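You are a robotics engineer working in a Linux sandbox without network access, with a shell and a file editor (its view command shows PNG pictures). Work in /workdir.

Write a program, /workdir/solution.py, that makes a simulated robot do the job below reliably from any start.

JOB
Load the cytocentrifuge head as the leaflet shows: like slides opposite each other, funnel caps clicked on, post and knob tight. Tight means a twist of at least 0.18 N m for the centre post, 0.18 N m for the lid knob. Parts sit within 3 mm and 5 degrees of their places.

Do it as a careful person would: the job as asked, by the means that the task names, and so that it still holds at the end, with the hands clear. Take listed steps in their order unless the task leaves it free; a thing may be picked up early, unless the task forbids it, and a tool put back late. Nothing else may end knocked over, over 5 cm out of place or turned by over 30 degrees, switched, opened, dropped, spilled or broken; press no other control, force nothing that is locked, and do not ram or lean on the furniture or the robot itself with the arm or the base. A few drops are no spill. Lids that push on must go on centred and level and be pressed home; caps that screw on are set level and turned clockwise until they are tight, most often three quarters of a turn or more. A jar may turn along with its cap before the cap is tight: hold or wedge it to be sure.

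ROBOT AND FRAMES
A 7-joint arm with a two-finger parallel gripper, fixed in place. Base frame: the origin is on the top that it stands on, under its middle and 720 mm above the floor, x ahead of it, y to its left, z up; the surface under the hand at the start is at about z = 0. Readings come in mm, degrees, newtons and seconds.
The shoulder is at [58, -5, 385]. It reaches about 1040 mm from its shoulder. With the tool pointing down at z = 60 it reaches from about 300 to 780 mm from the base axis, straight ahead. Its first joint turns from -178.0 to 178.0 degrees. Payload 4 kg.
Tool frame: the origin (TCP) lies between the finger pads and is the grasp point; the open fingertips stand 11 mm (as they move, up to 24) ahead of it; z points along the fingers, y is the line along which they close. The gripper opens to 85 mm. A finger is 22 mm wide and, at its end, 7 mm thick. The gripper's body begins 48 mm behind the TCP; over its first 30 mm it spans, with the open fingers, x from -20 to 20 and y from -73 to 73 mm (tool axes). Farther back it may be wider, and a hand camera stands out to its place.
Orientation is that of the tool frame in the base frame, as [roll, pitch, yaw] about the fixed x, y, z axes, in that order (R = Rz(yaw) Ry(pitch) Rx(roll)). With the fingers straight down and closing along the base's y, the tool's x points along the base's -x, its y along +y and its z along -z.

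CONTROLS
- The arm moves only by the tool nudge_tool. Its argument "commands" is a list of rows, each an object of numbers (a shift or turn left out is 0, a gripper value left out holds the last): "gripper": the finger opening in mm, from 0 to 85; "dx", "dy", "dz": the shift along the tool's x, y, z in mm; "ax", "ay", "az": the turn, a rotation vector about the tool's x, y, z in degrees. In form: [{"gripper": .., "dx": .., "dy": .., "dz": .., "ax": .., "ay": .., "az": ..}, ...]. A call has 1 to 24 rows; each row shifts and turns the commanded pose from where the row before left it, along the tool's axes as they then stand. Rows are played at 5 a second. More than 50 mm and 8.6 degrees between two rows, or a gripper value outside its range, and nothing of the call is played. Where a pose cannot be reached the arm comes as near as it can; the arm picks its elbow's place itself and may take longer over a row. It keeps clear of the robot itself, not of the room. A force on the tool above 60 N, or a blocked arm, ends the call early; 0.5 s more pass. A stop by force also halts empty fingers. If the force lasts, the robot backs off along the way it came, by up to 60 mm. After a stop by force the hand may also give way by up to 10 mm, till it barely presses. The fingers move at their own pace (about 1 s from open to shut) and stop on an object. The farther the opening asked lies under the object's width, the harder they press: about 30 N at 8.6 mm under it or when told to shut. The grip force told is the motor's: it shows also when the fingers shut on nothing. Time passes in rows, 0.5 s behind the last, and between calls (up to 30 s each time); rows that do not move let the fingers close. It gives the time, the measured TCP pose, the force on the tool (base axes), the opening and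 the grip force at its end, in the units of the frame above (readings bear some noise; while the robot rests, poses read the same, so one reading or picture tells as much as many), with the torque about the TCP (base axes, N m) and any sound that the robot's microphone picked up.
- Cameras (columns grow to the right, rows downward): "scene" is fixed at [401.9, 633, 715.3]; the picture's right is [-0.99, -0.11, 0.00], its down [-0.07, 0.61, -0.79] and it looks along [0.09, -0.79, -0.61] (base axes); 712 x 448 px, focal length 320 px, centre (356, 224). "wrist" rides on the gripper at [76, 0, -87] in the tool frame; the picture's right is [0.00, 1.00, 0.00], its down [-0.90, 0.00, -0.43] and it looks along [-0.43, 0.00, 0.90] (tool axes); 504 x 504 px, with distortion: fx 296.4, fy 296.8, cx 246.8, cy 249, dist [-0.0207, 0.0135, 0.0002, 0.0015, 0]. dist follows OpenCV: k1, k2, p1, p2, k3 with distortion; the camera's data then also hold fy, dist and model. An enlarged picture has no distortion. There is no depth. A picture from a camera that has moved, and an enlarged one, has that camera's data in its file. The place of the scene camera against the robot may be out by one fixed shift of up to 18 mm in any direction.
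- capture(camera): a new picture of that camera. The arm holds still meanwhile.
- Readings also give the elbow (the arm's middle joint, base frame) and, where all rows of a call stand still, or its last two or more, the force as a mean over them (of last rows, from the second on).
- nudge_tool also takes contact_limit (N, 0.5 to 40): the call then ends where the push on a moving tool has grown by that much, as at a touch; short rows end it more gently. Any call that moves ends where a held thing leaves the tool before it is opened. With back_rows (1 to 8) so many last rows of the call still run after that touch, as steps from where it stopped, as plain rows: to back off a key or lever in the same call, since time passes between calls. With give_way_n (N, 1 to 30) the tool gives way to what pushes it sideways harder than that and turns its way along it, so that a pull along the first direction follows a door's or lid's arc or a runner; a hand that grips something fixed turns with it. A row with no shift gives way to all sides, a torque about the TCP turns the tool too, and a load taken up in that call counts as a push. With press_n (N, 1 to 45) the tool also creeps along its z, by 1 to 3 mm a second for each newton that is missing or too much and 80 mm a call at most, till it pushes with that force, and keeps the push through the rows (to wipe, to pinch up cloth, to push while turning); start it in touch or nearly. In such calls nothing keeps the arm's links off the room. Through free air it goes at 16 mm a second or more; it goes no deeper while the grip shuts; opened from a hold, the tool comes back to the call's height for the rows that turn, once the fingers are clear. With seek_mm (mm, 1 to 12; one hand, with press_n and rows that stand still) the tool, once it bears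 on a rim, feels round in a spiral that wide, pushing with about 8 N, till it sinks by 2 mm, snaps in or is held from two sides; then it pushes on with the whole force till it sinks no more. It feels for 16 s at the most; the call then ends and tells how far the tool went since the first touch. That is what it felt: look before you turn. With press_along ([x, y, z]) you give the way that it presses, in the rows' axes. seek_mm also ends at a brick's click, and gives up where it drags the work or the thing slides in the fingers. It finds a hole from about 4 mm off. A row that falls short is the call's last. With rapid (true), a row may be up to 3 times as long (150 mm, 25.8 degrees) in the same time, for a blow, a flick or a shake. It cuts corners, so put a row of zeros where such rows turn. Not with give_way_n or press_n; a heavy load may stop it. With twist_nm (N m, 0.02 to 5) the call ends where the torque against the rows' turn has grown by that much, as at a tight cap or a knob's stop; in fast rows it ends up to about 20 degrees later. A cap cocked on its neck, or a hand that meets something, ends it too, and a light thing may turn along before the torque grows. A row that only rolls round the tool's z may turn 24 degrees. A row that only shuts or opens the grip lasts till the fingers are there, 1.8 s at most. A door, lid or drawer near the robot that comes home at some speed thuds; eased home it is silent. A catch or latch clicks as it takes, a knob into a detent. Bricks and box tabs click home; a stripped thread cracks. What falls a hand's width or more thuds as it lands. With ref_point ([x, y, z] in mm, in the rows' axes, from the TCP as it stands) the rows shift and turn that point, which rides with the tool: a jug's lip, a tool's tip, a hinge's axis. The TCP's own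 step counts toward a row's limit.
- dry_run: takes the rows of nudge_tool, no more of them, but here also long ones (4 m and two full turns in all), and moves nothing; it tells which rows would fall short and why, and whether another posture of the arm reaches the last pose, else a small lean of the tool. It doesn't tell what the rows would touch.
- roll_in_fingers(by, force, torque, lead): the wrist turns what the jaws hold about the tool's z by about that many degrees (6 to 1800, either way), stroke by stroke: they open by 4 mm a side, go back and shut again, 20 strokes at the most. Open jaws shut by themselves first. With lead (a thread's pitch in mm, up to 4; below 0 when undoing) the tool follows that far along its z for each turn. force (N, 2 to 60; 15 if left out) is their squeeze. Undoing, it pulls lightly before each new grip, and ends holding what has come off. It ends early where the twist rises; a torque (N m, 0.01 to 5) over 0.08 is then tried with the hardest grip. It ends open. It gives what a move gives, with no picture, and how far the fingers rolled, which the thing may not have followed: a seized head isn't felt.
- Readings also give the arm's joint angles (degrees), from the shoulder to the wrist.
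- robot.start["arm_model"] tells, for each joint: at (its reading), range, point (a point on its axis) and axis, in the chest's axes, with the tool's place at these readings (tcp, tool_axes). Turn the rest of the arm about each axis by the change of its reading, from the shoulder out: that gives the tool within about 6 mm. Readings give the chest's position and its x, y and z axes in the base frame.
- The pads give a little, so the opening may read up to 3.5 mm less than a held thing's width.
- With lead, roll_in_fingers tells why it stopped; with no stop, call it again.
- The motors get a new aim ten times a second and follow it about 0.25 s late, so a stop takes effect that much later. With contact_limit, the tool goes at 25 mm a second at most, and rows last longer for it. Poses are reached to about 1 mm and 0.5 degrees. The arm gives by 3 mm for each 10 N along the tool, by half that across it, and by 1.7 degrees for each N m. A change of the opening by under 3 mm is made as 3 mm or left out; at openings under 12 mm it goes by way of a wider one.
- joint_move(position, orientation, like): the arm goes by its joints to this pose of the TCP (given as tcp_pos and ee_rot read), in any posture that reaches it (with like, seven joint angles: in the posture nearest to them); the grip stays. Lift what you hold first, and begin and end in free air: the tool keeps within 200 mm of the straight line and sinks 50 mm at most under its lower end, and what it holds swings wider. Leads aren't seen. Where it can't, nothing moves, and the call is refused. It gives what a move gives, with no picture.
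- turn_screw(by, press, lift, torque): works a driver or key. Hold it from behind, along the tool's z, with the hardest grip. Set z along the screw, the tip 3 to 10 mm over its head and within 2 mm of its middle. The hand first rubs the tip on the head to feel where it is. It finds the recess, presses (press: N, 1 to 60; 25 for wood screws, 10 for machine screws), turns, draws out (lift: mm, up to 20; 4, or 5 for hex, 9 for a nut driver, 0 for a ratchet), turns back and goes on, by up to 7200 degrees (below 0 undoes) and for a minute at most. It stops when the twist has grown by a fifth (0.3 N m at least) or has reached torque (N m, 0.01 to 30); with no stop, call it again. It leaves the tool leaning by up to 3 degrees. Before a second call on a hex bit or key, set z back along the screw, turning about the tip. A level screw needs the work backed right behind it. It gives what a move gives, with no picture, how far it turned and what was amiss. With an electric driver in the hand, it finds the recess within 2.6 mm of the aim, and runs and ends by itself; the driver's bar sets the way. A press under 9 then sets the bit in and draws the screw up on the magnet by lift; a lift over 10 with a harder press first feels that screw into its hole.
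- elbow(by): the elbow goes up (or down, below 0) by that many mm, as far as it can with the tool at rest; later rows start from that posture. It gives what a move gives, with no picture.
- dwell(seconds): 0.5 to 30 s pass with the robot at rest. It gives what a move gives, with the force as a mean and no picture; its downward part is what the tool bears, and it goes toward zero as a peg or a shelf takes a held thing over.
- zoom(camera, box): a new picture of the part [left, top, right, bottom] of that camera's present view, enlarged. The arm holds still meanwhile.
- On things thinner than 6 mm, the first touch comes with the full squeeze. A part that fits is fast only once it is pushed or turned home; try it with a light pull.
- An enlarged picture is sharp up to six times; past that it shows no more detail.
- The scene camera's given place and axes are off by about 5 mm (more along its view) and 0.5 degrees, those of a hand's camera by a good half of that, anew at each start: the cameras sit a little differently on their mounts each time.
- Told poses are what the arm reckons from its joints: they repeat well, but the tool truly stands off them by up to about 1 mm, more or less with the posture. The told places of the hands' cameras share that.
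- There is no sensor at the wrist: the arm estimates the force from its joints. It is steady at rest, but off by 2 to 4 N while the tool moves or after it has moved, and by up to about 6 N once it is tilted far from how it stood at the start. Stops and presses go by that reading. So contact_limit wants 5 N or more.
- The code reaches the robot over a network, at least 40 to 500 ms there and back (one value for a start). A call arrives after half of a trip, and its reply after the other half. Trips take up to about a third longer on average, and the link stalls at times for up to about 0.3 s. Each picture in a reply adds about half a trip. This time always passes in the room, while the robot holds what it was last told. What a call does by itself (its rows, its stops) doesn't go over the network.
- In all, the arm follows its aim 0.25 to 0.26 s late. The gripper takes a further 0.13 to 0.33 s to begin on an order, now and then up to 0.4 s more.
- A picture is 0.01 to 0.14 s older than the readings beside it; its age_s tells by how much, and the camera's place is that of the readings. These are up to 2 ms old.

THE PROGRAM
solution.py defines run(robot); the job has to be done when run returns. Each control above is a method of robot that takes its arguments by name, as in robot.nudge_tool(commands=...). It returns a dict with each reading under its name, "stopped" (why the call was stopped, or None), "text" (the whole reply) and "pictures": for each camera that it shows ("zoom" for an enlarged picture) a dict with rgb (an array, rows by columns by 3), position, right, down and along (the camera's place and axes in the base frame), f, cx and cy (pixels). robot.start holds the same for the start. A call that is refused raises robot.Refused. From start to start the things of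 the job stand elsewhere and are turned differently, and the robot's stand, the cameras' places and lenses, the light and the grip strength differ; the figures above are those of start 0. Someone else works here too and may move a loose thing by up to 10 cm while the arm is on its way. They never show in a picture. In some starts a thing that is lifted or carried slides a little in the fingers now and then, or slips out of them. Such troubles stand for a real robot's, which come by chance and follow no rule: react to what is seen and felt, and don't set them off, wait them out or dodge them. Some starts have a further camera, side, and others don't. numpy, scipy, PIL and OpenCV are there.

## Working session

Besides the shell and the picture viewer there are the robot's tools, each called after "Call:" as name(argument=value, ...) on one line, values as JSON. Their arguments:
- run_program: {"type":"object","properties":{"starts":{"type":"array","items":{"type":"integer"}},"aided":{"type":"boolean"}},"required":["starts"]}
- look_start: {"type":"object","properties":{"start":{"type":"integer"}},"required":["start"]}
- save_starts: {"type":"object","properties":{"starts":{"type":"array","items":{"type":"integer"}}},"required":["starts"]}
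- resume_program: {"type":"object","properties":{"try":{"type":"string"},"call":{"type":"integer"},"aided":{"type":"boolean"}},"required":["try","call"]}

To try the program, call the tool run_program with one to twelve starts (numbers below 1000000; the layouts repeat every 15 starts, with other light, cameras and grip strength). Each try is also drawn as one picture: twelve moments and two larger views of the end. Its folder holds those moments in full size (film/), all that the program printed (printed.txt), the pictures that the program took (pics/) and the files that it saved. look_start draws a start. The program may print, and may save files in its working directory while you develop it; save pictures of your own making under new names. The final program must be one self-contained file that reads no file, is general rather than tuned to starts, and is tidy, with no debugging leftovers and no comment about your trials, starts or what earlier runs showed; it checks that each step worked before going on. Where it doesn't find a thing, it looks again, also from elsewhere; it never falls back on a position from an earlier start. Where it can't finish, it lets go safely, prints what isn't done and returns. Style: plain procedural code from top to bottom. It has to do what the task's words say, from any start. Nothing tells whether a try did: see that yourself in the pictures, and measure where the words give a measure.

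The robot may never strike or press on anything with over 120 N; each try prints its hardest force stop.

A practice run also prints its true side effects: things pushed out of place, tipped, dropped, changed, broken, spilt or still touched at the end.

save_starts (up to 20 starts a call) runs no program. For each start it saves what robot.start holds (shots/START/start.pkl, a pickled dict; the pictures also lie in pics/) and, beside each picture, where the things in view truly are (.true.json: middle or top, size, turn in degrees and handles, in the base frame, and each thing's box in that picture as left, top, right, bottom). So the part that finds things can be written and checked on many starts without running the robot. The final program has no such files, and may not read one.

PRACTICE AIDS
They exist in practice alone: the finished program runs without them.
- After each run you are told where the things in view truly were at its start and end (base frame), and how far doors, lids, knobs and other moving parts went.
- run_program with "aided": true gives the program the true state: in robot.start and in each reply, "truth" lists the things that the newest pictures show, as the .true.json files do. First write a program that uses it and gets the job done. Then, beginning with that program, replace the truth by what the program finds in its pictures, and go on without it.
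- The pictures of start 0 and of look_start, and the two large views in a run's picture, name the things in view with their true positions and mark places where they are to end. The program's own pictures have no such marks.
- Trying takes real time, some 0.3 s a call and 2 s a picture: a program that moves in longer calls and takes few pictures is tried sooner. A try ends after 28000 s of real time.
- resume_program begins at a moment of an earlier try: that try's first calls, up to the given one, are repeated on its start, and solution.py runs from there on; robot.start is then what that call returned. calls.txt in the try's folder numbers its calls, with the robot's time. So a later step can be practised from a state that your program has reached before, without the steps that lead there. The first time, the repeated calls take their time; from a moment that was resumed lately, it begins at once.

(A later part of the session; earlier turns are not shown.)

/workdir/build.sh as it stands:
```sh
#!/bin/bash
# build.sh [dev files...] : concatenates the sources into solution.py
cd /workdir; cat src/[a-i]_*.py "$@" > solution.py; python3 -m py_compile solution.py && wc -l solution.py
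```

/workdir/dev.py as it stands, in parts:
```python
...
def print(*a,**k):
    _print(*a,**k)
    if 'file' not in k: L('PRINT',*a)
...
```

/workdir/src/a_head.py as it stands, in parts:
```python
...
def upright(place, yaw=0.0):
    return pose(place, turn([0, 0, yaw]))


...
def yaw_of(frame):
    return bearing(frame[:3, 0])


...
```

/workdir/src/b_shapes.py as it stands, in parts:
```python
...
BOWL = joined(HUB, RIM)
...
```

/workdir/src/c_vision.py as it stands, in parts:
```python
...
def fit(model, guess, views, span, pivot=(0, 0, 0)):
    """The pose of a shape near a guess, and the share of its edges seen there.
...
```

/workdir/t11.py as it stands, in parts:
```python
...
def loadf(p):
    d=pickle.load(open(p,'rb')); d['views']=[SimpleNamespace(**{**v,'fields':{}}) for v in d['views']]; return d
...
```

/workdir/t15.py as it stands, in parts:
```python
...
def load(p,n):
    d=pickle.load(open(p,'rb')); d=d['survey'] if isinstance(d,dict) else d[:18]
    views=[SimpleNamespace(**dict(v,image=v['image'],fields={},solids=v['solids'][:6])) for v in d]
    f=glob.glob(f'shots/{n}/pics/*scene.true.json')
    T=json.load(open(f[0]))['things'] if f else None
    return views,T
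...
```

```bash
cd /workdir && cat src/h_job.py src/i_run.py dev.py
```

```text
# ---------------------------------------------------------------- the steps of the job

TIGHT_TORQUE = 0.33
THREAD_LEAD = 1.25
MOST_PUSH = 46.0
EASY_LEAN = 26


def all_round(host, place):
    return [(host, upright(place, yaw)) for yaw in range(0, 360, 15)]


def bring_nearer(thing):
    """Moves a part that cannot be fitted from where it stands to a place where another of its kind stood."""
    homes = [other.home for other in things_of(thing.kind.name, True)]
    for home in sorted(homes, key=lambda home: apart(home, pose(SHOULDER))):
        choice = plan(thing, [(SimpleNamespace(frame=home), np.eye(4))])
        if choice and apart(home, thing.frame) > 30:
            if inspect(thing, choice[0]):
                take(thing, choice[0])
                set_down(home)
            return
    raise Trouble(f"there is no way to take the {thing.kind.name}")


def next_part(name, hue, places):
    """The farthest loose part of a kind that can go straight to one of the places, and the plan for it.

    The hand leans steeply for that only if there is no other way."""
    loose = [thing for thing in things_of(name, False) if hue in (None, thing.hue)]
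    if not loose:
        raise Trouble(f"a {name} is not to be found")
    for thing in loose[::-1]:
        if name == "slide" and thing.frame[:3, 1] @ places[0][0].home[:3, 1] < 0:
            thing.frame = thing.frame @ upright((0, 0, 0), 180)
        if name == "plate":
            quarters = round((yaw_of(thing.frame) - yaw_of(world.bowl.frame)) / 90)
            thing.frame = thing.frame @ upright((0, 0, 0), -90 * quarters)
        choice = plan(thing, places)
        if choice and (abs(choice[0][1]) <= EASY_LEAN or thing is loose[0] and not things_of(name, True)):
            return thing, choice
    return loose[0], None


def install(name, places, hue=None):
    """Puts a part of a kind into one of some places (host, seat in its frame); tells which part and place."""
    misplaced = None
    for attempt in range(9):
        try:
            thing, choice = (misplaced, plan(misplaced, places)) if misplaced else next_part(name, hue, places)
            if choice is None:
                bring_nearer(thing)
                continue
            grasp, place = choice
            if not inspect(thing, grasp):
                continue
            take(thing, grasp)
            insert(*place)
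            let_go()
            thing.placed = True
            if stands_in(thing, place[0].frame @ place[1], thing.kind.slack):
                return thing, place
            print(f"the {name} does not stand in its seat")
            misplaced = thing
        except Trouble as trouble:
            print(trouble)
            put_back()
            if misplaced:
                misplaced.placed, misplaced = False, None
            take_stock(survey(attempt % 2), attempt % 2)
    raise Trouble(f"a {name} could not be put in")


def tighten(thing):
    """Screws down a post or knob that stands on its stud."""
    seat = inverse(head_anchor().frame) @ thing.frame
    for _ in range(4):
        try:
            grasp = next((g for g in grasps(thing) if g[1] == 0), None)
            if grasp is None:
                raise Trouble(f"the hand cannot stand upright over the {thing.kind.name}")
            inspect(thing, grasp)
            grip(thing, grasp)
        except Trouble as trouble:
            print(trouble)
            find_head()
            continue
        for _ in range(4):
            reply = note(arm.robot.roll_in_fingers(by=1800, force=30, torque=TIGHT_TORQUE, lead=THREAD_LEAD))
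            stopped = reply["stopped"]
            if stopped:
                break
        arm.aim, arm.aim_known = arm.tool, False
        let_go()
        if stands_in(thing, head_anchor().frame @ seat, 1.5) and "torque asked" in str(stopped):
            return
    raise Trouble(f"the {thing.kind.name} did not get tight")


def click_on(cap):
    """Presses a cap with the shut fingertips until it snaps. The hand keeps the funnel from leaning away."""
    tool = pose(apply(cap.frame, (0, 0, cap.kind.height + 1.5 + fingertip(0))), hand(yaw_and_lean(arm.tool)[0]))
    for _ in range(3):
        if "snap" in arm.heard:
            break
        move(shifted(tool, 45 * UP), shifted(tool, 6 * UP), opening=0)
        move(shifted(tool, -6 * UP), step=1.5, contact_limit=6)
        start = arm.tool
        for _ in range(14):
            if "snap" in arm.heard or arm.force[2] > MOST_PUSH:
                break
            goal = shifted(arm.aim, (start - arm.tool)[:3, 3] * (0.9, 0.9, 0) - 3 * UP)
            rows, arm.aim = rows_through([goal], 45) + [{"dz": 0.0}], goal
            if play(rows):
                break
        move(start, shifted(start, 45 * UP), step=15)
    if "snap" not in arm.heard or not stands_in(cap, cap.frame, 1.5):
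        raise Trouble("a cap did not click on")


def fill(name, places):
    """Puts a part of a kind into each of the places."""
    while places:
        filled = install(name, places)[1]
        places = [place for place in places if place is not filled]


def fit_plate():
    install("plate", [(world.bowl, pose((0, 0, 12)))])


def fit_post():
    tighten(install("post", all_round(head_anchor(), (0, 0, 24.5)))[0])


def fit_clips():
    fill("clip", [(head_anchor(), seat) for seat in POCKETS])


def fit_slides():
    plate = inverse(head_anchor().frame)
    clips = sorted(things_of("clip", True), key=lambda clip: bearing(apply(plate, clip.frame[:3, 3]) + (0, 9, 0)))
    for first, hue in enumerate(KINDS["slide"].hues):
        for clip in clips[first::2]:
            install("slide", [(clip, pose((0, 4.2, 6)))], hue)


def fit_funnels():
    fill("funnel", [(clip, pose((0, -2.0, 6))) for clip in things_of("clip", True)])


def fit_caps():
    for funnel in things_of("funnel", True):
        arm.heard = ""
        click_on(install("cap", all_round(funnel, (0, CUP_Y, 57.5)))[0])


def fit_lid():
    install("lid", all_round(things_of("post", True)[0], (0, 0, -4.3)))


def fit_knob():
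    tighten(install("knob", all_round(things_of("post", True)[0], (0, 0, 91)))[0])


STEPS = (("plate", fit_plate), ("post", fit_post), ("clips", fit_clips), ("slides", fit_slides),
         ("funnels", fit_funnels), ("caps", fit_caps), ("lid", fit_lid), ("knob", fit_knob))


def run(robot):
    begin(robot)
    left = [name for name, _ in STEPS]
    try:
        find_things()
        for name, step in STEPS:
            step()
            left.remove(name)
    except (Trouble, robot.Refused) as trouble:
        print(trouble)
    try:
        put_back()
        move(leaned_into_reach(shifted(arm.aim, max(0, 300 - arm.aim[2, 3]) * UP)))
    except (Trouble, robot.Refused) as trouble:
        print(trouble)
    print("not done: " + ", ".join(left) if left else "the head is loaded")


# ================= development harness =================
import pickle,sys,time,traceback,os
cv2.setNumThreads(1)
np.set_printoptions(precision=1,suppress=True,linewidth=200)
DEV=SimpleNamespace(calls=0,shots=[],views=[],log=open('log.txt','w'),truth=None,t0=time.time())
def tilt_of(frame): return math.degrees(math.acos(min(1.0, abs(frame[2, 2]))))
def L(*a): print(DEV.calls,*a,file=DEV.log,flush=True)
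class Spy:
    def __init__(s,r): s.r=r; s.start=r.start; s.Refused=r.Refused
    def __getattr__(s,n):
        def f(**k):
            rep=getattr(s.r,n)(**k); DEV.calls+=1
            if rep.get('truth'): DEV.truth=rep['truth']
            if n!='zoom':
                o={a:b for a,b in k.items() if a!='commands'}
                txt=rep['text']; extra=[l for l in txt.split('\n') if any(w in l.lower() for w in ('sound','click','thud','crack','roll','heard'))]
                L(n,len(k.get('commands',())),o or '','t%.0f/%.0f'%(rep.get('clock',0),time.time()-DEV.t0),np.array(rep['tcp_pos']),'F',np.array(rep['ft_force']),'Tz %.2f'%rep['ft_torque'][2],'op',rep['opening'],rep['grasp_force'],'J',np.array(rep['joint angles']).round().astype(int),(rep['stopped'] or '')[:110],*extra)
            return rep
        return f
def _overlay(view,model,frame,label):
    x=view.image/max(1,np.percentile(view.image,99.5)); im=np.ascontiguousarray((x.clip(0,1)**0.7*255).astype(np.uint8))
    pc=outline(model,frame,view)
    if len(pc):
        n,off,w=find_edges(view,apply(frame,pc),3)
        for q,o,ww in zip(project(view,apply(frame,pc)),off,w):
            for s in q[1::3]: cv2.rectangle(im,tuple(s.round().astype(int)),tuple(s.round().astype(int)+1),(0,255,0) if ww>0 and abs(o)<1.6 else (255,0,0),-1)
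    cv2.putText(im,label,(3,18),0,0.6,(255,255,0),2); return im
_fit,_measure=fit,measure
def measure(thing,views,span,model=None,pivot=None):
    global fit
    def spyfit(model,guess,vs,span,pivot,*a,**k):
        f,s=_fit(model,guess,vs,span,pivot,*a,**k); d=inverse(guess)@f
        who=sys._getframe(4).f_code.co_name; n=len(DEV.shots); DEV.shots.append(n)
        L('  FIT',n,who,thing.kind.name,'%.2f'%s,'d',d[:3,3],rotvec(d),'at',f[:3,3],'y%.1f tilt%.1f'%(yaw_of(f),tilt_of(f)))
        cv2.imwrite('f%03d.jpg'%n,_overlay(vs[0],model,f,'%d %s %s %.2f'%(n,who,thing.kind.name,s))[:,:,::-1])
        pickle.dump(dict(views=[dict(vars(v),image=v.image.astype(np.uint8),fields={}) for v in vs],name=thing.kind.name,guess=guess,frame=f,span=span,pivot=pivot,tool=arm.tool,who=who),open('f%03d.pkl'%n,'wb'))
        return f,s
    fit=lambda *a,**k: spyfit(*a,**k)
    try: return _measure(thing,views,span,model,pivot)
    finally: fit=_fit
_survey=survey
def survey(n):
    v=_survey(n); DEV.views+=v if len(DEV.views)<38 else []; L('SURVEY',n); return v
def save_views():
    pickle.dump([dict(vars(v),image=v.image.astype(np.uint8),fields={}) for v in DEV.views],open('survey.pkl','wb'))
def snap(tag):
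    ks={id(t):t.kind for t in world.things}
    for t in world.things: t.kind=t.kind.name
    pickle.dump((vars(world),{k:v for k,v in vars(arm).items() if k!='robot'},DEV.calls),open('state_%s.pkl'%tag,'wb'))
    for t in world.things: t.kind=ks[id(t)]
    L('SNAP',tag,'real %.0fs'%(time.time()-DEV.t0))
def restore(robot,path):
    w,a,DEV.calls=pickle.load(open(path,'rb')); vars(world).update(w); vars(arm).update(a); arm.robot=robot
    for t in world.things: t.kind=KINDS[t.kind]; t.home=getattr(t,'home',t.frame)

_lower=lower
def lower(seat,entry,*a):
    h=_lower(seat,entry,*a); e=inverse(seat)@arm.part.frame; L('  LOWERED',arm.part.kind.name,e[:3,3],rotvec(e)); return h
_take=take
def take(thing,grasp):
    L('TAKE',thing.kind.name,grasp); return _take(thing,grasp)
_print=print
def print(*a,**k):
    _print(*a,**k)
    if 'file' not in k: L('PRINT',*a)
_stock=take_stock
def take_stock(views,r):
    _stock(views,r); save_views()
    for v in DEV.views: v.fields.clear()
    L('THINGS',*['%s%s y%.0f %.2f;'%(t.kind.name,t.frame[:2,3].round(),yaw_of(t.frame),t.share) for t in world.things if not t.placed])
_find=find_things
def find_things():
    _find(); L('mount',arm.mount_error[:3,3],rotvec(arm.mount_error)); snap('found')
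def _wrap(n,f):
    def g(): f(); snap(n)
    return g
STEPS=tuple((n,_wrap(n,f)) for n,f in STEPS)
_run=run
def dev_run(robot,resume=None,until=None):
    global STEPS,begin,find_things
    robot=Spy(robot); names=[n for n,_ in STEPS]
    if until: STEPS=STEPS[:names.index(until)+1]
    if resume:
        tag=resume.split('_')[-1][:-4]; tag=tag+'s' if tag+'s' in names else tag
        STEPS=STEPS[names.index(tag)+1:] if tag in names else STEPS
        def begin(robot): restore(robot,resume); arm.heard=''
        def find_things(): pass
    try: _run(robot); _print('real %.0f s'%(time.time()-DEV.t0))
    except Exception: traceback.print_exc(file=sys.stdout); traceback.print_exc(file=DEV.log)
def run(robot): dev_run(robot)
```

```bash
cd /workdir && ls runs | tail -15; ls runs/028_start51 | head -30; cat runs/028_start51/log.txt | head -60; cat runs/028_start51/printed.txt
```

```text
025_start41
025_start43
025_start44
026_start33
027_start33
028_start45
028_start46
028_start48
028_start49
028_start51
028_start52
028_start53
028_start55
028_start56
028_start57
calls.txt
f000.jpg
f000.pkl
film
film.png
log.txt
pics
printed.txt
solution.py
1 nudge_tool 24  t5/8 [ 583.4 -253.3  334. ] F [ 1.7 -2.7  1.3] Tz -0.12 op 85.2 0.1 J [-44  34 -19  78  -2  58  47] 
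2 nudge_tool 10  t8/12 [ 619.7 -349.7  335.6] F [ 1.9 -0.7  1. ] Tz -0.20 op 85.2 0.1 J [-31  36   1  73  -1  49   1] 
5 nudge_tool 13  t12/19 [719.2   0.1 334.7] F [-0.1 -1.3  1.1] Tz -0.14 op 85.2 0.1 J [-4 36 -8 73  6 49 -4] 
8 nudge_tool 13  t16/25 [619.2 349.6 334.7] F [ 1.5 -2.6  0.2] Tz 0.11 op 85.2 0.2 J [ 24  37 -14  73  12  50  -8] 
11 nudge_tool 11  t19/31 [347.3 319.3 335.4] F [ 0.5 -1.2  1.7] Tz -0.12 op 85.2 0.0 J [ 30  17 -23 103   8  54  -8] 
14 nudge_tool 12  t23/38 [490.5  -0.6 334.9] F [ 0.9 -1.1  1.6] Tz -0.08 op 85.2 0.2 J [ -2  16  -2 103   1  54   0] 
17 nudge_tool 12  t27/44 [ 347.5 -319.8  334.9] F [-1.1  0.5  0.4] Tz 0.10 op 85.2 0.1 J [-33  15  19 104  -7  54   7] 
20 nudge_tool 8  t30/50 [ 293.4 -233.5  335.3] F [1.6 0.5 0.9] Tz 0.20 op 85.2 0.1 J [-32  22  18  96  -5  82   7] 
23 nudge_tool 11  t33/56 [388.9  29.5 335.4] F [ 1.8 -2.2 -0.1] Tz -0.07 op 85.2 0.0 J [ 3 22 -3 96  1 82 -1] 
26 nudge_tool 11  t37/62 [249.1 270.3 334.5] F [ 0.4 -2.3  0.3] Tz -0.11 op 85.2 0.1 J [ 37  25 -26  95   8  82 -10] 
28 SURVEY 0
29 nudge_tool 8  t47/86 [196.4 376.1 334.5] F [ 0.4 -0.9  0.8] Tz 0.05 op 85.2 0.0 J [ 50  27 -30  90  12  77 -12] 
32 nudge_tool 11  t50/92 [422.4 168.7 335.1] F [0.8 0.8 0.1] Tz -0.03 op 85.2 0.1 J [ 16  24 -13  91   5  75  -5] 
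35 nudge_tool 12  t54/99 [ 430.1 -149.8  334.6] F [ 1.1 -1.4  0.1] Tz -0.03 op 85.2 0.1 J [-18  23   6  92  -2  75   2] 
38 nudge_tool 12  t57/105 [ 197.2 -375.8  334.5] F [ 1.7 -0.3  1.7] Tz -0.05 op 85.2 0.1 J [-53  24  26  92  -9  76  10] 
41 nudge_tool 10  t61/111 [ 432.9 -444.9  334.7] F [ 0.6 -0.9  1. ] Tz -0.06 op 85.2 0.0 J [-40  32  17  79 -12  59   9] 
44 nudge_tool 12  t64/117 [ 615.2 -169.4  335.2] F [ 0.9 -1.3  1.8] Tz -0.08 op 85.2 0.0 J [-13  32   7  78  -5  59   4] 
47 nudge_tool 12  t68/123 [615.2 169.7 334.8] F [0.7 0.2 1.5] Tz 0.00 op 85.2 0.1 J [15 32 -3 78  2 58 -2] 
50 nudge_tool 12  t72/130 [432.3 444.3 335.2] F [ 0.7 -1.9 -0.4] Tz 0.03 op 85.2 0.1 J [ 42  32 -13  78   9  59  -7] 
53 nudge_tool 13  t76/136 [745.5 222.8 334.9] F [0.9 0.1 0.5] Tz -0.03 op 85.2 0.2 J [16 41 -4 67  4 44 -2] 
56 nudge_tool 14  t80/144 [ 746.2 -222.4  334.3] F [ 0.8 -0.6  1.8] Tz 0.01 op 85.2 0.1 J [-16  41   3  66  -4  45   2] 
58 SURVEY 1
59 nudge_tool 13  t97/212 [502.1 -58.6 233.5] F [ 1.9 -0.9  2.3] Tz -0.03 op 85.2 0.0 J [ -8  30   0 101   0  49   0] 
60   FIT 0 calibrate bowl 0.42 d [ 0.9  0.1 -2.5] [ 0.   0.  -5.4] at [500.5 -57.8  -2.5] y28.9 tilt0.0
61 nudge_tool 7  t99/217 [484.1 -56.2 340.5] F [-0.4 -0.9  0.6] Tz -0.05 op 85.2 0.1 J [-8 20  0 95  0 66  0] 
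63 nudge_tool 16  t104/225 [497.3 -75.2 340.4] F [ 1.6 -0.9 -0.2] Tz -0.04 op 85.2 0.0 J [-22  23 -18  92   8  66  86] 
65 nudge_tool 24  t111/238 [502.2 -42.2 340.4] F [ 1.3 -0.6 -0.4] Tz -0.10 op 85.2 0.0 J [  8  22  20  92  -8  67 -84] 
66 nudge_tool 3  t112/240 [501.9 -42.2 340.4] F [ 0.7 -0.2  0.4] Tz -0.14 op 85.2 0.1 J [  8  22  20  92  -8  67 -84] 
68 nudge_tool 15  t119/258 [ 620.1 -349.6  334.7] F [-1.  -1.9  1.8] Tz 0.04 op 85.2 0.1 J [-30  36   4  73  -3  49   3] 
71 nudge_tool 13  t123/265 [719.8   0.  335.1] F [ 1.4 -1.   1.1] Tz -0.05 op 85.2 0.0 J [-3 36 -5 73  4 49 -3] 
74 nudge_tool 13  t127/272 [619.1 350.3 335.7] F [1.2 0.3 2. ] Tz -0.05 op 85.2 0.0 J [ 25  37 -12  73  10  50  -7] 
77 nudge_tool 11  t130/277 [348.  319.  335.2] F [ 0.8 -0.3  0.9] Tz 0.02 op 85.2 0.0 J [ 32  16 -20 103   7  53  -7] 
80 nudge_tool 12  t134/283 [490.7  -0.3 334.6] F [ 0.3 -0.7  1.3] Tz -0.04 op 85.2 0.1 J [  0  15   0 103   0  54   0] 
83 nudge_tool 12  t138/289 [ 348.  -320.   334.4] F [ 0.7 -1.2  1.3] Tz -0.07 op 85.2 0.1 J [-31  16  22 104  -8  54   8] 
86 nudge_tool 8  t140/294 [ 293.9 -233.2  335.1] F [ 1.9 -0.8  0.7] Tz 0.10 op 85.2 0.0 J [-30  22  20  97  -6  82   8] 
89 nudge_tool 11  t144/300 [388.9  28.7 335. ] F [1.4 0.8 1.6] Tz 0.03 op 85.2 0.0 J [ 4 22 -1 96  0 82  0] 
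92 nudge_tool 11  t148/305 [249.1 270.8 334.8] F [-0.4  0.   1.5] Tz -0.03 op 85.2 0.0 J [ 39  24 -22  95   7  82  -8] 
94 SURVEY 0
95 nudge_tool 8  t159/343 [196.8 375.4 335. ] F [ 0.6 -1.1  1.2] Tz -0.09 op 85.2 0.1 J [ 52  26 -27  90  11  76 -11] 
98 nudge_tool 11  t163/348 [422.4 168.7 334.8] F [ 0.7 -1.3  0.6] Tz 0.02 op 85.2 0.1 J [ 18  24 -10  91   4  75  -4] 
101 nudge_tool 12  t166/354 [ 430.7 -149.6  335.6] F [ 1.8 -1.5  0.3] Tz 0.04 op 85.2 0.1 J [-16  23   9  91  -3  76   4] 
104 nudge_tool 12  t170/360 [ 196.3 -375.3  335.5] F [ 1.4 -1.1  0.6] Tz 0.01 op 85.2 0.0 J [-51  24  28  92 -10  76  11] 
107 nudge_tool 10  t173/364 [ 433.  -444.9  335.2] F [ 0.7 -1.   0.8] Tz 0.02 op 85.2 0.0 J [-38  32  20  79 -13  59  10] 
110 nudge_tool 12  t177/368 [ 615.2 -169.7  335.5] F [2.1 0.4 0.4] Tz -0.11 op 85.2 0.0 J [-11  32  10  78  -6  59   5] 
113 nudge_tool 12  t181/374 [615.3 169.7 335.1] F [0.9 0.1 1.5] Tz -0.05 op 85.2 0.1 J [16 32 -1 78  1 58  0] 
116 nudge_tool 12  t184/380 [433.  444.1 335.4] F [ 1.3 -1.7  1. ] Tz -0.08 op 85.2 0.2 J [ 43  32 -11  78   8  59  -6] 
119 nudge_tool 13  t188/385 [744.8 222.6 335. ] F [ 0.3 -0.6 -0.3] Tz 0.02 op 85.2 0.1 J [16 41 -3 67  2 44 -1] 
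122 nudge_tool 14  t192/393 [ 744.5 -222.2  335.3] F [ 2.4 -1.6  0.8] Tz -0.11 op 85.2 0.0 J [-16  41   5  67  -5  45   3] 
124 SURVEY 1
124 PRINT the bowl is not to be found
125 nudge_tool 3  t205/419 [ 744.4 -222.   335.4] F [ 2.4 -1.7  0.8] Tz -0.11 op 85.2 0.0 J [-16  41   5  67  -5  45   3] 
125 PRINT not done: plate, post, clips, slides, funnels, caps, lid, knob
the bowl is not to be found
not done: plate, post, clips, slides, funnels, caps, lid, knob
real 419 s
```

```bash
cd /workdir && cat fs2.py t11.py; ls; cat /tmp/mem.txt | tail -2; ps aux | head -30; nproc; free -m
```

```text
import sys,cv2,numpy as np
ims=[]
for a in sys.argv[1:]:
    r,n=a.split(':'); r=r.replace('_','_start'); ims.append(cv2.resize(cv2.imread(f'runs/{r}/f{int(n):03d}.jpg'),(480,480),interpolation=cv2.INTER_AREA))
c=4 if len(ims)>6 else 3
while len(ims)%c: ims.append(ims[0]*0)
cv2.imwrite('v/a.png',np.vstack([np.hstack(ims[i:i+c]) for i in range(0,len(ims),c)]))
import pickle,sys
from solution import *
np.set_printoptions(precision=2,suppress=True,linewidth=200)
def loadf(p):
    d=pickle.load(open(p,'rb')); d['views']=[SimpleNamespace(**{**v,'fields':{}}) for v in d['views']]; return d
if __name__=='__main__':
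  d=loadf('runs/015_start0/f078.pkl'); m=KINDS[d['name']].model; v=d['views']
  print(d['guess'],d['span'],d['pivot'],len(outline(m,d['guess'],v[0])),len(outline(m,d['guess'],v[0],12,2)))
  s=search(m,d['guess'],v,d['span'],np.array(d['pivot'],float)); e=inverse(d['guess'])@s; print(e[:3,3],rotvec(e),share_seen(m,s,v),share_seen(m,d['guess'],v))
  f,sh=fit(m,d['guess'],v,d['span'],d['pivot']); e=inverse(d['guess'])@f; print(e[:3,3],rotvec(e),sh)
__pycache__
build.sh
dev.py
devv.py
edit.py
exp1.py
exp2.py
exp3.py
exp4.py
exp5.py
fs.py
fs2.py
lib0.py
lint.py
mont.py
o1.txt
o2.txt
old_dev_motion.py
pfit.py
pics
runs
shots
solution.py
src
src_v1
src_v2
src_v3
src_v4
start0
t1.py
t10.py
t11.py
t12.py
t13.py
t14.py
t15.py
t16.py
t16b.py
t17.py
t18.py
t19.py
t2.py
t20.py
t21.py
t22.py
t23.py
t24.py
t25.py
t26.py
t27.py
t28.py
t29.py
t3.py
t30.py
t31.py
t4.py
t5.py
t6.py
t7.py
t8.py
t9.py
tools.py
v
x1.py
x2.py
15:15:37 Mem: 3984 405 2860 13 991 3579 0.32 0.17 0.14 1/130 11432
15:16:37 Mem: 3984 396 2985 13 874 3587 0.12 0.14 0.13 1/130 11498
USER       PID %CPU %MEM    VSZ   RSS TTY      STAT START   TIME COMMAND
root         1  0.5  0.3  66056 13884 ?        S<Ll Jan02   5:41 /process_api --firecracker-init --addr 0.0.0.0:2024 --max-ws-buffer-size 32768 --block-local-connections --log-vsock-port 5002 --control-vsock-port 5001 --listen-vsock-port 2024 --tcp-readiness-only --auth-required
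root         2  0.0  0.0      0     0 ?        S    Jan02   0:00 [kthreadd]
root         3  0.0  0.0      0     0 ?        S    Jan02   0:00 [pool_workqueue_release]
root         4  0.0  0.0      0     0 ?        I<   Jan02   0:00 [kworker/R-rcu_gp]
root         5  0.0  0.0      0     0 ?        I<   Jan02   0:00 [kworker/R-sync_wq]
root         6  0.0  0.0      0     0 ?        I<   Jan02   0:00 [kworker/R-kvfree_rcu_reclaim]
root         7  0.0  0.0      0     0 ?        I<   Jan02   0:00 [kworker/R-slub_flushwq]
root         8  0.0  0.0      0     0 ?        I<   Jan02   0:00 [kworker/R-netns]
root        10  0.0  0.0      0     0 ?        I<   Jan02   0:00 [kworker/0:0H-kblockd]
root        13  0.0  0.0      0     0 ?        I<   Jan02   0:00 [kworker/R-mm_percpu_wq]
root        14  0.0  0.0      0     0 ?        S    Jan02   0:00 [ksoftirqd/0]
root        15  0.0  0.0      0     0 ?        I    Jan02   0:06 [rcu_preempt]
root        16  0.0  0.0      0     0 ?        S    Jan02   0:00 [rcu_exp_par_gp_kthread_worker/0]
root        17  0.0  0.0      0     0 ?        S    Jan02   0:00 [rcu_exp_gp_kthread_worker]
root        18  0.0  0.0      0     0 ?        S    Jan02   0:00 [migration/0]
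root        19  0.0  0.0      0     0 ?        I<   Jan02   0:00 [kworker/R-vmap_drain]
root        20  0.0  0.0      0     0 ?        I<   Jan02   0:00 [kworker/R-vmap_drain_helpers]
root        21  0.0  0.0      0     0 ?        S    Jan02   0:00 [cpuhp/0]
root        22  0.0  0.0      0     0 ?        S    Jan02   0:00 [cpuhp/1]
root        23  0.0  0.0      0     0 ?        S    Jan02   0:00 [migration/1]
root        24  0.0  0.0      0     0 ?        S    Jan02   0:00 [ksoftirqd/1]
root        26  0.0  0.0      0     0 ?        I<   Jan02   0:00 [kworker/1:0H-kblockd]
root        27  0.0  0.0      0     0 ?        S    Jan02   0:00 [kdevtmpfs]
root        28  0.0  0.0      0     0 ?        I<   Jan02   0:00 [kworker/R-inet_frag_wq]
root        29  0.0  0.0      0     0 ?        I    Jan02   0:00 [rcu_tasks_kthread]
root        30  0.0  0.0      0     0 ?        I    Jan02   0:00 [rcu_tasks_rude_kthread]
root        31  0.0  0.0      0     0 ?        I<   Jan02   0:00 [kworker/R-cgroup_pidlist_destroy]
root        32  0.0  0.0      0     0 ?        S    Jan02   0:00 [kauditd]
root        33  0.0  0.0      0     0 ?        S<   Jan02   0:00 [pr/ttyS0]
2
               total        used        free      shared  buff/cache   available
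Mem:            3984         386        3170          13         700        3598
Swap:              0           0           0
```

View /workdir/runs/028_start51/f000.jpg

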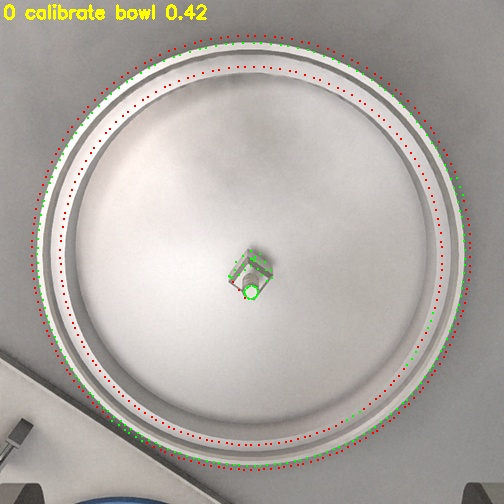

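```bash
cd /workdir && ls runs/028_start51/pics | head -20; ls runs/028_start51/film; for s in 46 52 57 55; do echo == $s; cat runs/028_start$s/printed.txt | uniq -c; done
```

```text
000_scene.json
000_scene.png
000_wrist.json
000_wrist.png
004_zoom.json
004_zoom.png
005_zoom.json
005_zoom.png
008_zoom.json
008_zoom.png
009_zoom.json
009_zoom.png
011_zoom.json
011_zoom.png
012_zoom.json
012_zoom.png
015_zoom.json
015_zoom.png
016_zoom.json
016_zoom.png
00_0s.png
01_12s.png
02_27s.png
03_47s.png
04_61s.png
05_76s.png
06_111s.png
07_127s.png
08_141s.png
09_170s.png
10_192s.png
11_205s.png
== 46
      1 the funnel has slipped out of the fingers
      2 the arm did not get to [ 904. -177.  129.]: fell short
      1 the arm did not get to [ 904. -179.  129.]: fell short
      1 the arm did not get to [ 279. -424.  135.]: fell short
      9 a funnel is not to be found
      1 a funnel could not be put in
      1 not done: funnels, caps, lid, knob
      1 real 5355 s
== 52
      1 the clip has slipped out of the fingers
      2 the clip does not sit in the fingers as it should
      7 a clip is not to be found
      1 a clip could not be put in
      1 not done: clips, slides, funnels, caps, lid, knob
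      1 real 3702 s
== 57
      1 the knob has slipped out of the fingers
      8 a knob is not to be found
      1 a knob could not be put in
      1 not done: knob
      1 real 3845 s
== 55
      1 the knob is not where it was
      1 the knob has slipped out of the fingers
      1 the head is loaded
      1 real 2499 s
```

Call:
save_starts(starts=[51,6,21])

```text
shots/51: start.pkl, pics/000_scene.true.json, pics/000_wrist.true.json
shots/6: start.pkl, pics/000_scene.true.json, pics/000_wrist.true.json
shots/21: start.pkl, pics/000_scene.true.json, pics/000_wrist.true.json
```

```bash
cd /workdir && python3 - <<'E'
import json,pickle,numpy as np
for s in (6,21,51):
    print('==',s)
    d=json.load(open(f'shots/{s}/pics/000_scene.true.json'))
    it=d if isinstance(d,list) else d.get('things',d)
    for t in it: print(str(t)[:230])
    p=pickle.load(open(f'shots/{s}/start.pkl','rb'))
    w=p['pictures']['wrist']; print({k:v for k,v in w.items() if k!='rgb'})
E
```

```text
== 6
{'name': 'rotor bowl', 'centre': [501.0, -57.0, 26.0], 'size': [201.0, 201.0, 52.0], 'yaw': 135.0, 'tilt': 0, 'foot_top_z': [0.0, 52.0], 'box': [315, 150, 396, 222]}
{'name': 'carrier plate', 'centre': [282.0, 56.0, 16.0], 'size': [172.0, 172.0, 24.0], 'yaw': 133.0, 'tilt': 0, 'foot_top_z': [4.0, 28.0], 'box': [223, 164, 292, 223]}
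{'name': 'slide clip', 'centre': [462.0, 142.0, 33.0], 'size': [34.0, 16.0, 58.0], 'yaw': 133.0, 'tilt': 0, 'foot_top_z': [4.0, 62.0], 'box': [297, 129, 313, 147]}
{'name': 'cell slide', 'centre': [416.0, 100.0, 42.0], 'size': [26.0, 1.0, 76.0], 'yaw': 133.0, 'tilt': 1, 'foot_top_z': [4.0, 80.0], 'box': [289, 140, 302, 158]}
{'name': 'sample funnel', 'centre': [879.0, -301.0, 37.0], 'size': [26.0, 32.0, 66.0], 'yaw': 128.0, 'tilt': 0, 'foot_top_z': [4.0, 70.0], 'box': [526, 172, 548, 197]}
{'name': 'slide clip', 'centre': [414.0, 193.0, 33.0], 'size': [34.0, 16.0, 58.0], 'yaw': 133.0, 'tilt': 0, 'foot_top_z': [4.0, 62.0], 'box': [272, 123, 289, 142]}
{'name': 'cell slide', 'centre': [321.0, 202.0, 42.0], 'size': [26.0, 1.0, 76.0], 'yaw': 133.0, 'tilt': 1, 'foot_top_z': [4.0, 80.0], 'box': [238, 129, 252, 146]}
{'name': 'sample funnel', 'centre': [836.0, -247.0, 37.0], 'size': [26.0, 32.0, 66.0], 'yaw': 128.0, 'tilt': 0, 'foot_top_z': [4.0, 70.0], 'box': [498, 164, 518, 189]}
{'name': 'slide clip', 'centre': [366.0, 244.0, 33.0], 'size': [34.0, 16.0, 58.0], 'yaw': 133.0, 'tilt': 0, 'foot_top_z': [4.0, 62.0], 'box': [248, 119, 266, 137]}
{'name': 'cell slide', 'centre': [369.0, 151.0, 42.0], 'size': [26.0, 1.0, 76.0], 'yaw': 133.0, 'tilt': 1, 'foot_top_z': [4.0, 80.0], 'box': [264, 135, 277, 152]}
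{'name': 'sample funnel', 'centre': [792.0, -192.0, 37.0], 'size': [26.0, 32.0, 66.0], 'yaw': 128.0, 'tilt': 0, 'foot_top_z': [4.0, 70.0], 'box': [471, 157, 489, 181]}
{'name': 'slide clip', 'centre': [319.0, 295.0, 33.0], 'size': [34.0, 16.0, 58.0], 'yaw': 133.0, 'tilt': 0, 'foot_top_z': [4.0, 62.0], 'box': [224, 113, 243, 132]}
{'name': 'cell slide', 'centre': [273.0, 253.0, 42.0], 'size': [26.0, 1.0, 76.0], 'yaw': 133.0, 'tilt': 1, 'foot_top_z': [4.0, 80.0], 'box': [214, 124, 229, 141]}
{'name': 'sample funnel', 'centre': [749.0, -137.0, 37.0], 'size': [26.0, 32.0, 66.0], 'yaw': 128.0, 'tilt': 0, 'foot_top_z': [4.0, 70.0], 'box': [445, 149, 461, 174]}
{'name': 'rotor lid', 'centre': [694.0, -365.0, 52.0], 'size': [191.0, 191.0, 95.0], 'yaw': 128.0, 'tilt': 0, 'foot_top_z': [4.0, 99.0], 'box': [453, 193, 553, 284]}
{'name': 'funnel cap', 'centre': [676.0, -182.0, 10.0], 'size': [28.0, 28.0, 12.0], 'yaw': 128.0, 'tilt': 0, 'foot_top_z': [4.0, 16.0], 'box': [433, 187, 445, 198]}
{'position': array([ 436.6, -179.1,  383.6]), 'right': array([ 6.e-04,  1.e+00, -0.e+00]), 'down': array([ 9.031e-01, -6.000e-04,  4.294e-01]), 'along': array([ 4.294e-01, -3.000e-04, -9.031e-01]), 'f': 296.4, 'cx': 246.8, 'cy': 249.0, 'fy': 296.8, 'dist': array([-0.0207,  0.0135,  0.0002,  0.0015,  0.    ]), 'model': 'radial', 'age_s': 0.041}
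== 21
{'name': 'rotor bowl', 'centre': [501.0, -57.0, 26.0], 'size': [201.0, 201.0, 52.0], 'yaw': 135.0, 'tilt': 0, 'foot_top_z': [0.0, 52.0], 'box': [274, 196, 352, 265]}
{'name': 'carrier plate', 'centre': [282.0, 56.0, 16.0], 'size': [172.0, 172.0, 24.0], 'yaw': 133.0, 'tilt': 0, 'foot_top_z': [4.0, 28.0], 'box': [184, 227, 255, 287]}
{'name': 'slide clip', 'centre': [462.0, 142.0, 33.0], 'size': [34.0, 16.0, 58.0], 'yaw': 133.0, 'tilt': 0, 'foot_top_z': [4.0, 62.0], 'box': [248, 187, 266, 203]}
{'name': 'cell slide', 'centre': [416.0, 100.0, 42.0], 'size': [26.0, 1.0, 76.0], 'yaw': 133.0, 'tilt': 1, 'foot_top_z': [4.0, 80.0], 'box': [243, 199, 257, 214]}
{'name': 'sample funnel', 'centre': [879.0, -301.0, 37.0], 'size': [26.0, 32.0, 66.0], 'yaw': 128.0, 'tilt': 0, 'foot_top_z': [4.0, 70.0], 'box': [466, 185, 480, 207]}
{'name': 'slide clip', 'centre': [414.0, 193.0, 33.0], 'size': [34.0, 16.0, 58.0], 'yaw': 133.0, 'tilt': 0, 'foot_top_z': [4.0, 62.0], 'box': [223, 186, 242, 202]}
{'name': 'cell slide', 'centre': [321.0, 202.0, 42.0], 'size': [26.0, 1.0, 76.0], 'yaw': 133.0, 'tilt': 1, 'foot_top_z': [4.0, 80.0], 'box': [190, 198, 207, 212]}
{'name': 'sample funnel', 'centre': [836.0, -247.0, 37.0], 'size': [26.0, 32.0, 66.0], 'yaw': 128.0, 'tilt': 0, 'foot_top_z': [4.0, 70.0], 'box': [441, 183, 454, 205]}
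{'name': 'slide clip', 'centre': [366.0, 244.0, 33.0], 'size': [34.0, 16.0, 58.0], 'yaw': 133.0, 'tilt': 0, 'foot_top_z': [4.0, 62.0], 'box': [198, 186, 218, 201]}
{'name': 'cell slide', 'centre': [369.0, 151.0, 42.0], 'size': [26.0, 1.0, 76.0], 'yaw': 133.0, 'tilt': 1, 'foot_top_z': [4.0, 80.0], 'box': [216, 199, 232, 213]}
{'name': 'sample funnel', 'centre': [792.0, -192.0, 37.0], 'size': [26.0, 32.0, 66.0], 'yaw': 128.0, 'tilt': 0, 'foot_top_z': [4.0, 70.0], 'box': [416, 181, 428, 203]}
{'name': 'slide clip', 'centre': [319.0, 295.0, 33.0], 'size': [34.0, 16.0, 58.0], 'yaw': 133.0, 'tilt': 0, 'foot_top_z': [4.0, 62.0], 'box': [173, 185, 194, 201]}
{'name': 'cell slide', 'centre': [273.0, 253.0, 42.0], 'size': [26.0, 1.0, 76.0], 'yaw': 133.0, 'tilt': 1, 'foot_top_z': [4.0, 80.0], 'box': [163, 198, 182, 212]}
{'name': 'sample funnel', 'centre': [749.0, -137.0, 37.0], 'size': [26.0, 32.0, 66.0], 'yaw': 128.0, 'tilt': 0, 'foot_top_z': [4.0, 70.0], 'box': [392, 179, 403, 201]}
{'name': 'rotor lid', 'centre': [694.0, -365.0, 52.0], 'size': [191.0, 191.0, 95.0], 'yaw': 128.0, 'tilt': 0, 'foot_top_z': [4.0, 99.0], 'box': [413, 209, 500, 291]}
{'name': 'funnel cap', 'centre': [676.0, -182.0, 10.0], 'size': [28.0, 28.0, 12.0], 'yaw': 128.0, 'tilt': 0, 'foot_top_z': [4.0, 16.0], 'box': [387, 215, 397, 225]}
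{'position': array([ 371.6, -237.1,  436.8]), 'right': array([9.e-04, 1.e+00, 6.e-04]), 'down': array([ 0.902 , -0.001 ,  0.4318]), 'along': array([ 4.318e-01,  1.000e-04, -9.020e-01]), 'f': 296.4, 'cx': 246.8, 'cy': 249.0, 'fy': 296.8, 'dist': array([-0.0207,  0.0135,  0.0002,  0.0015,  0.    ]), 'model': 'radial', 'age_s': 0.052}
== 51
{'name': 'rotor bowl', 'centre': [501.0, -57.0, 26.0], 'size': [201.0, 201.0, 52.0], 'yaw': 135.0, 'tilt': 0, 'foot_top_z': [0.0, 52.0], 'box': [347, 183, 419, 249]}
{'name': 'carrier plate', 'centre': [282.0, 56.0, 16.0], 'size': [172.0, 172.0, 24.0], 'yaw': 133.0, 'tilt': 0, 'foot_top_z': [4.0, 28.0], 'box': [278, 170, 334, 216]}
{'name': 'slide clip', 'centre': [462.0, 142.0, 33.0], 'size': [34.0, 16.0, 58.0], 'yaw': 133.0, 'tilt': 0, 'foot_top_z': [4.0, 62.0], 'box': [356, 152, 368, 170]}
{'name': 'cell slide', 'centre': [416.0, 99.0, 42.0], 'size': [26.0, 1.0, 76.0], 'yaw': 133.0, 'tilt': 1, 'foot_top_z': [4.0, 80.0], 'box': [345, 159, 352, 176]}
{'name': 'sample funnel', 'centre': [879.0, -302.0, 37.0], 'size': [26.0, 32.0, 66.0], 'yaw': 128.0, 'tilt': 0, 'foot_top_z': [4.0, 70.0], 'box': [538, 272, 565, 294]}
{'name': 'slide clip', 'centre': [414.0, 193.0, 33.0], 'size': [34.0, 16.0, 58.0], 'yaw': 133.0, 'tilt': 0, 'foot_top_z': [4.0, 62.0], 'box': [340, 141, 351, 159]}
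{'name': 'cell slide', 'centre': [321.0, 202.0, 42.0], 'size': [26.0, 1.0, 76.0], 'yaw': 133.0, 'tilt': 1, 'foot_top_z': [4.0, 80.0], 'box': [312, 137, 320, 154]}
{'name': 'sample funnel', 'centre': [836.0, -247.0, 37.0], 'size': [26.0, 32.0, 66.0], 'yaw': 128.0, 'tilt': 0, 'foot_top_z': [4.0, 70.0], 'box': [513, 253, 537, 274]}
{'name': 'slide clip', 'centre': [366.0, 244.0, 33.0], 'size': [34.0, 16.0, 58.0], 'yaw': 133.0, 'tilt': 0, 'foot_top_z': [4.0, 62.0], 'box': [324, 131, 336, 149]}
{'name': 'cell slide', 'centre': [369.0, 151.0, 42.0], 'size': [26.0, 1.0, 76.0], 'yaw': 133.0, 'tilt': 1, 'foot_top_z': [4.0, 80.0], 'box': [328, 148, 335, 163]}
{'name': 'sample funnel', 'centre': [792.0, -192.0, 37.0], 'size': [26.0, 32.0, 66.0], 'yaw': 128.0, 'tilt': 0, 'foot_top_z': [4.0, 70.0], 'box': [490, 235, 511, 256]}
{'name': 'slide clip', 'centre': [319.0, 295.0, 33.0], 'size': [34.0, 16.0, 58.0], 'yaw': 133.0, 'tilt': 0, 'foot_top_z': [4.0, 62.0], 'box': [309, 122, 321, 139]}
{'name': 'cell slide', 'centre': [273.0, 253.0, 42.0], 'size': [26.0, 1.0, 76.0], 'yaw': 133.0, 'tilt': 1, 'foot_top_z': [4.0, 80.0], 'box': [297, 127, 305, 144]}
{'name': 'sample funnel', 'centre': [749.0, -137.0, 37.0], 'size': [26.0, 32.0, 66.0], 'yaw': 128.0, 'tilt': 0, 'foot_top_z': [4.0, 70.0], 'box': [468, 218, 488, 239]}
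{'name': 'rotor lid', 'centre': [694.0, -365.0, 52.0], 'size': [191.0, 191.0, 95.0], 'yaw': 128.0, 'tilt': 0, 'foot_top_z': [4.0, 99.0], 'box': [439, 270, 539, 364]}
{'name': 'funnel cap', 'centre': [676.0, -182.0, 10.0], 'size': [28.0, 28.0, 12.0], 'yaw': 128.0, 'tilt': 0, 'foot_top_z': [4.0, 16.0], 'box': [447, 245, 459, 256]}
{'position': array([388.1,  63.2, 417.9]), 'right': array([-0.0039,  1.    ,  0.0015]), 'down': array([0.9023, 0.0029, 0.4311]), 'along': array([ 0.4311,  0.003 , -0.9023]), 'f': 296.4, 'cx': 246.8, 'cy': 249.0, 'fy': 296.8, 'dist': array([-0.0207,  0.0135,  0.0002,  0.0015,  0.    ]), 'model': 'radial', 'age_s': 0.031}
```

```bash
cd /workdir && ./build.sh && grep -h "^[0-9]* mount" runs/02[0-8]*/log.txt | cut -d' ' -f2- | sort -u | head -60; cat > t32.py <<'E'
from t11 import *
d=loadf('runs/028_start51/f000.pkl'); v=d['views']
for z in (0,-4,-8,-12,-16):
    g=upright((501,-57,z),45)
    f,s=fit(BOWL,g,v,(9,9,3,0,0,5),(0,0,26)); print(z,f[:3,3],yaw_of(f),s)
E
python3 t32.py
```

```text
1438 solution.py
mount [ 0.8 -1.  -2.8] [0.  0.1 0. ]
mount [ 1.1  0.8 -2.5] [ 0.2 -0.1 -0.1]
mount [ 1.1  2.4 -0.4] [-0.1 -0.1  0.1]
mount [ 1.3 -1.8 -1.4] [ 0.2 -0.4  0.3]
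mount [ 1.3 -3.2  5.3] [ 0.4 -0.3  0.1]
mount [ 1.8 -0.4 -2.2] [0.1 0.2 0.2]
mount [ 2.1  0.3 -0.2] [-0.1 -0.3  0.3]
mount [ 3.3 -0.5 -3. ] [ 0.3  0.  -0.4]
mount [ 5.5  2.4 -6.5] [ 0.  -0.1 -0.3]
mount [-0.1  1.6 -3.8] [ 0.  -0.3 -0.1]
mount [-0.3 -0.3  0.7] [ 0.2 -0.2  0.1]
mount [-0.4  1.8 -3.7] [ 0.2  0.  -0.2]
mount [-0.9  0.2 -0.6] [ 0.   0.2 -0.2]
mount [-0.9 -0.4  0.9] [ 0.4  0.  -0. ]
mount [-0.9 -1.7 -2.6] [-0.   0.1 -0.6]
mount [-1.   4.6 -9.7] [ 0.3 -0.  -0.2]
mount [-1.2  2.2  0.8] [ 0.2 -0.1  0.3]
mount [-1.6 -0.1 -2.5] [-0.1 -0.2  0.3]
mount [-1.7  1.4 -1.7] [0.2 0.1 0.1]
mount [-1.8 -0.1 -4.7] [0.1 0.1 0. ]
mount [-2.  -1.6 -3. ] [-0. -0.  0.]
mount [-2.3  1.4  2.6] [0.1 0.1 0.2]
mount [-2.3  2.1 -1.9] [ 0.2  0.1 -0.9]
mount [-2.3 -0.4  0.8] [ 0.2 -0.1  0.1]
mount [-3.  -2.   0.6] [-0.1 -0.4  0.2]
mount [-3.1  1.   0.4] [0.  0.1 0.4]
mount [-4.4  0.3 -3. ] [-0.1  0.2  0.3]
mount [0.4 0.2 1.3] [ 0.2 -0.3 -0.3]
mount [0.6 1.2 0.8] [ 0.1 -0.2  0.1]
0 [498.29 -56.95  -6.55] 44.18186691233851 0.5714285714285714
-4 [498.56 -57.5   -9.74] 44.816773577357424 0.9719101123595506
-8 [498.56 -57.5   -9.73] 45.07033339479593 0.9719101123595506
-12 [498.54 -57.5   -9.79] 45.08093732062777 0.9719101123595506
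-16 [498.55 -57.49  -9.78] 42.78503529597535 0.9606741573033708
```

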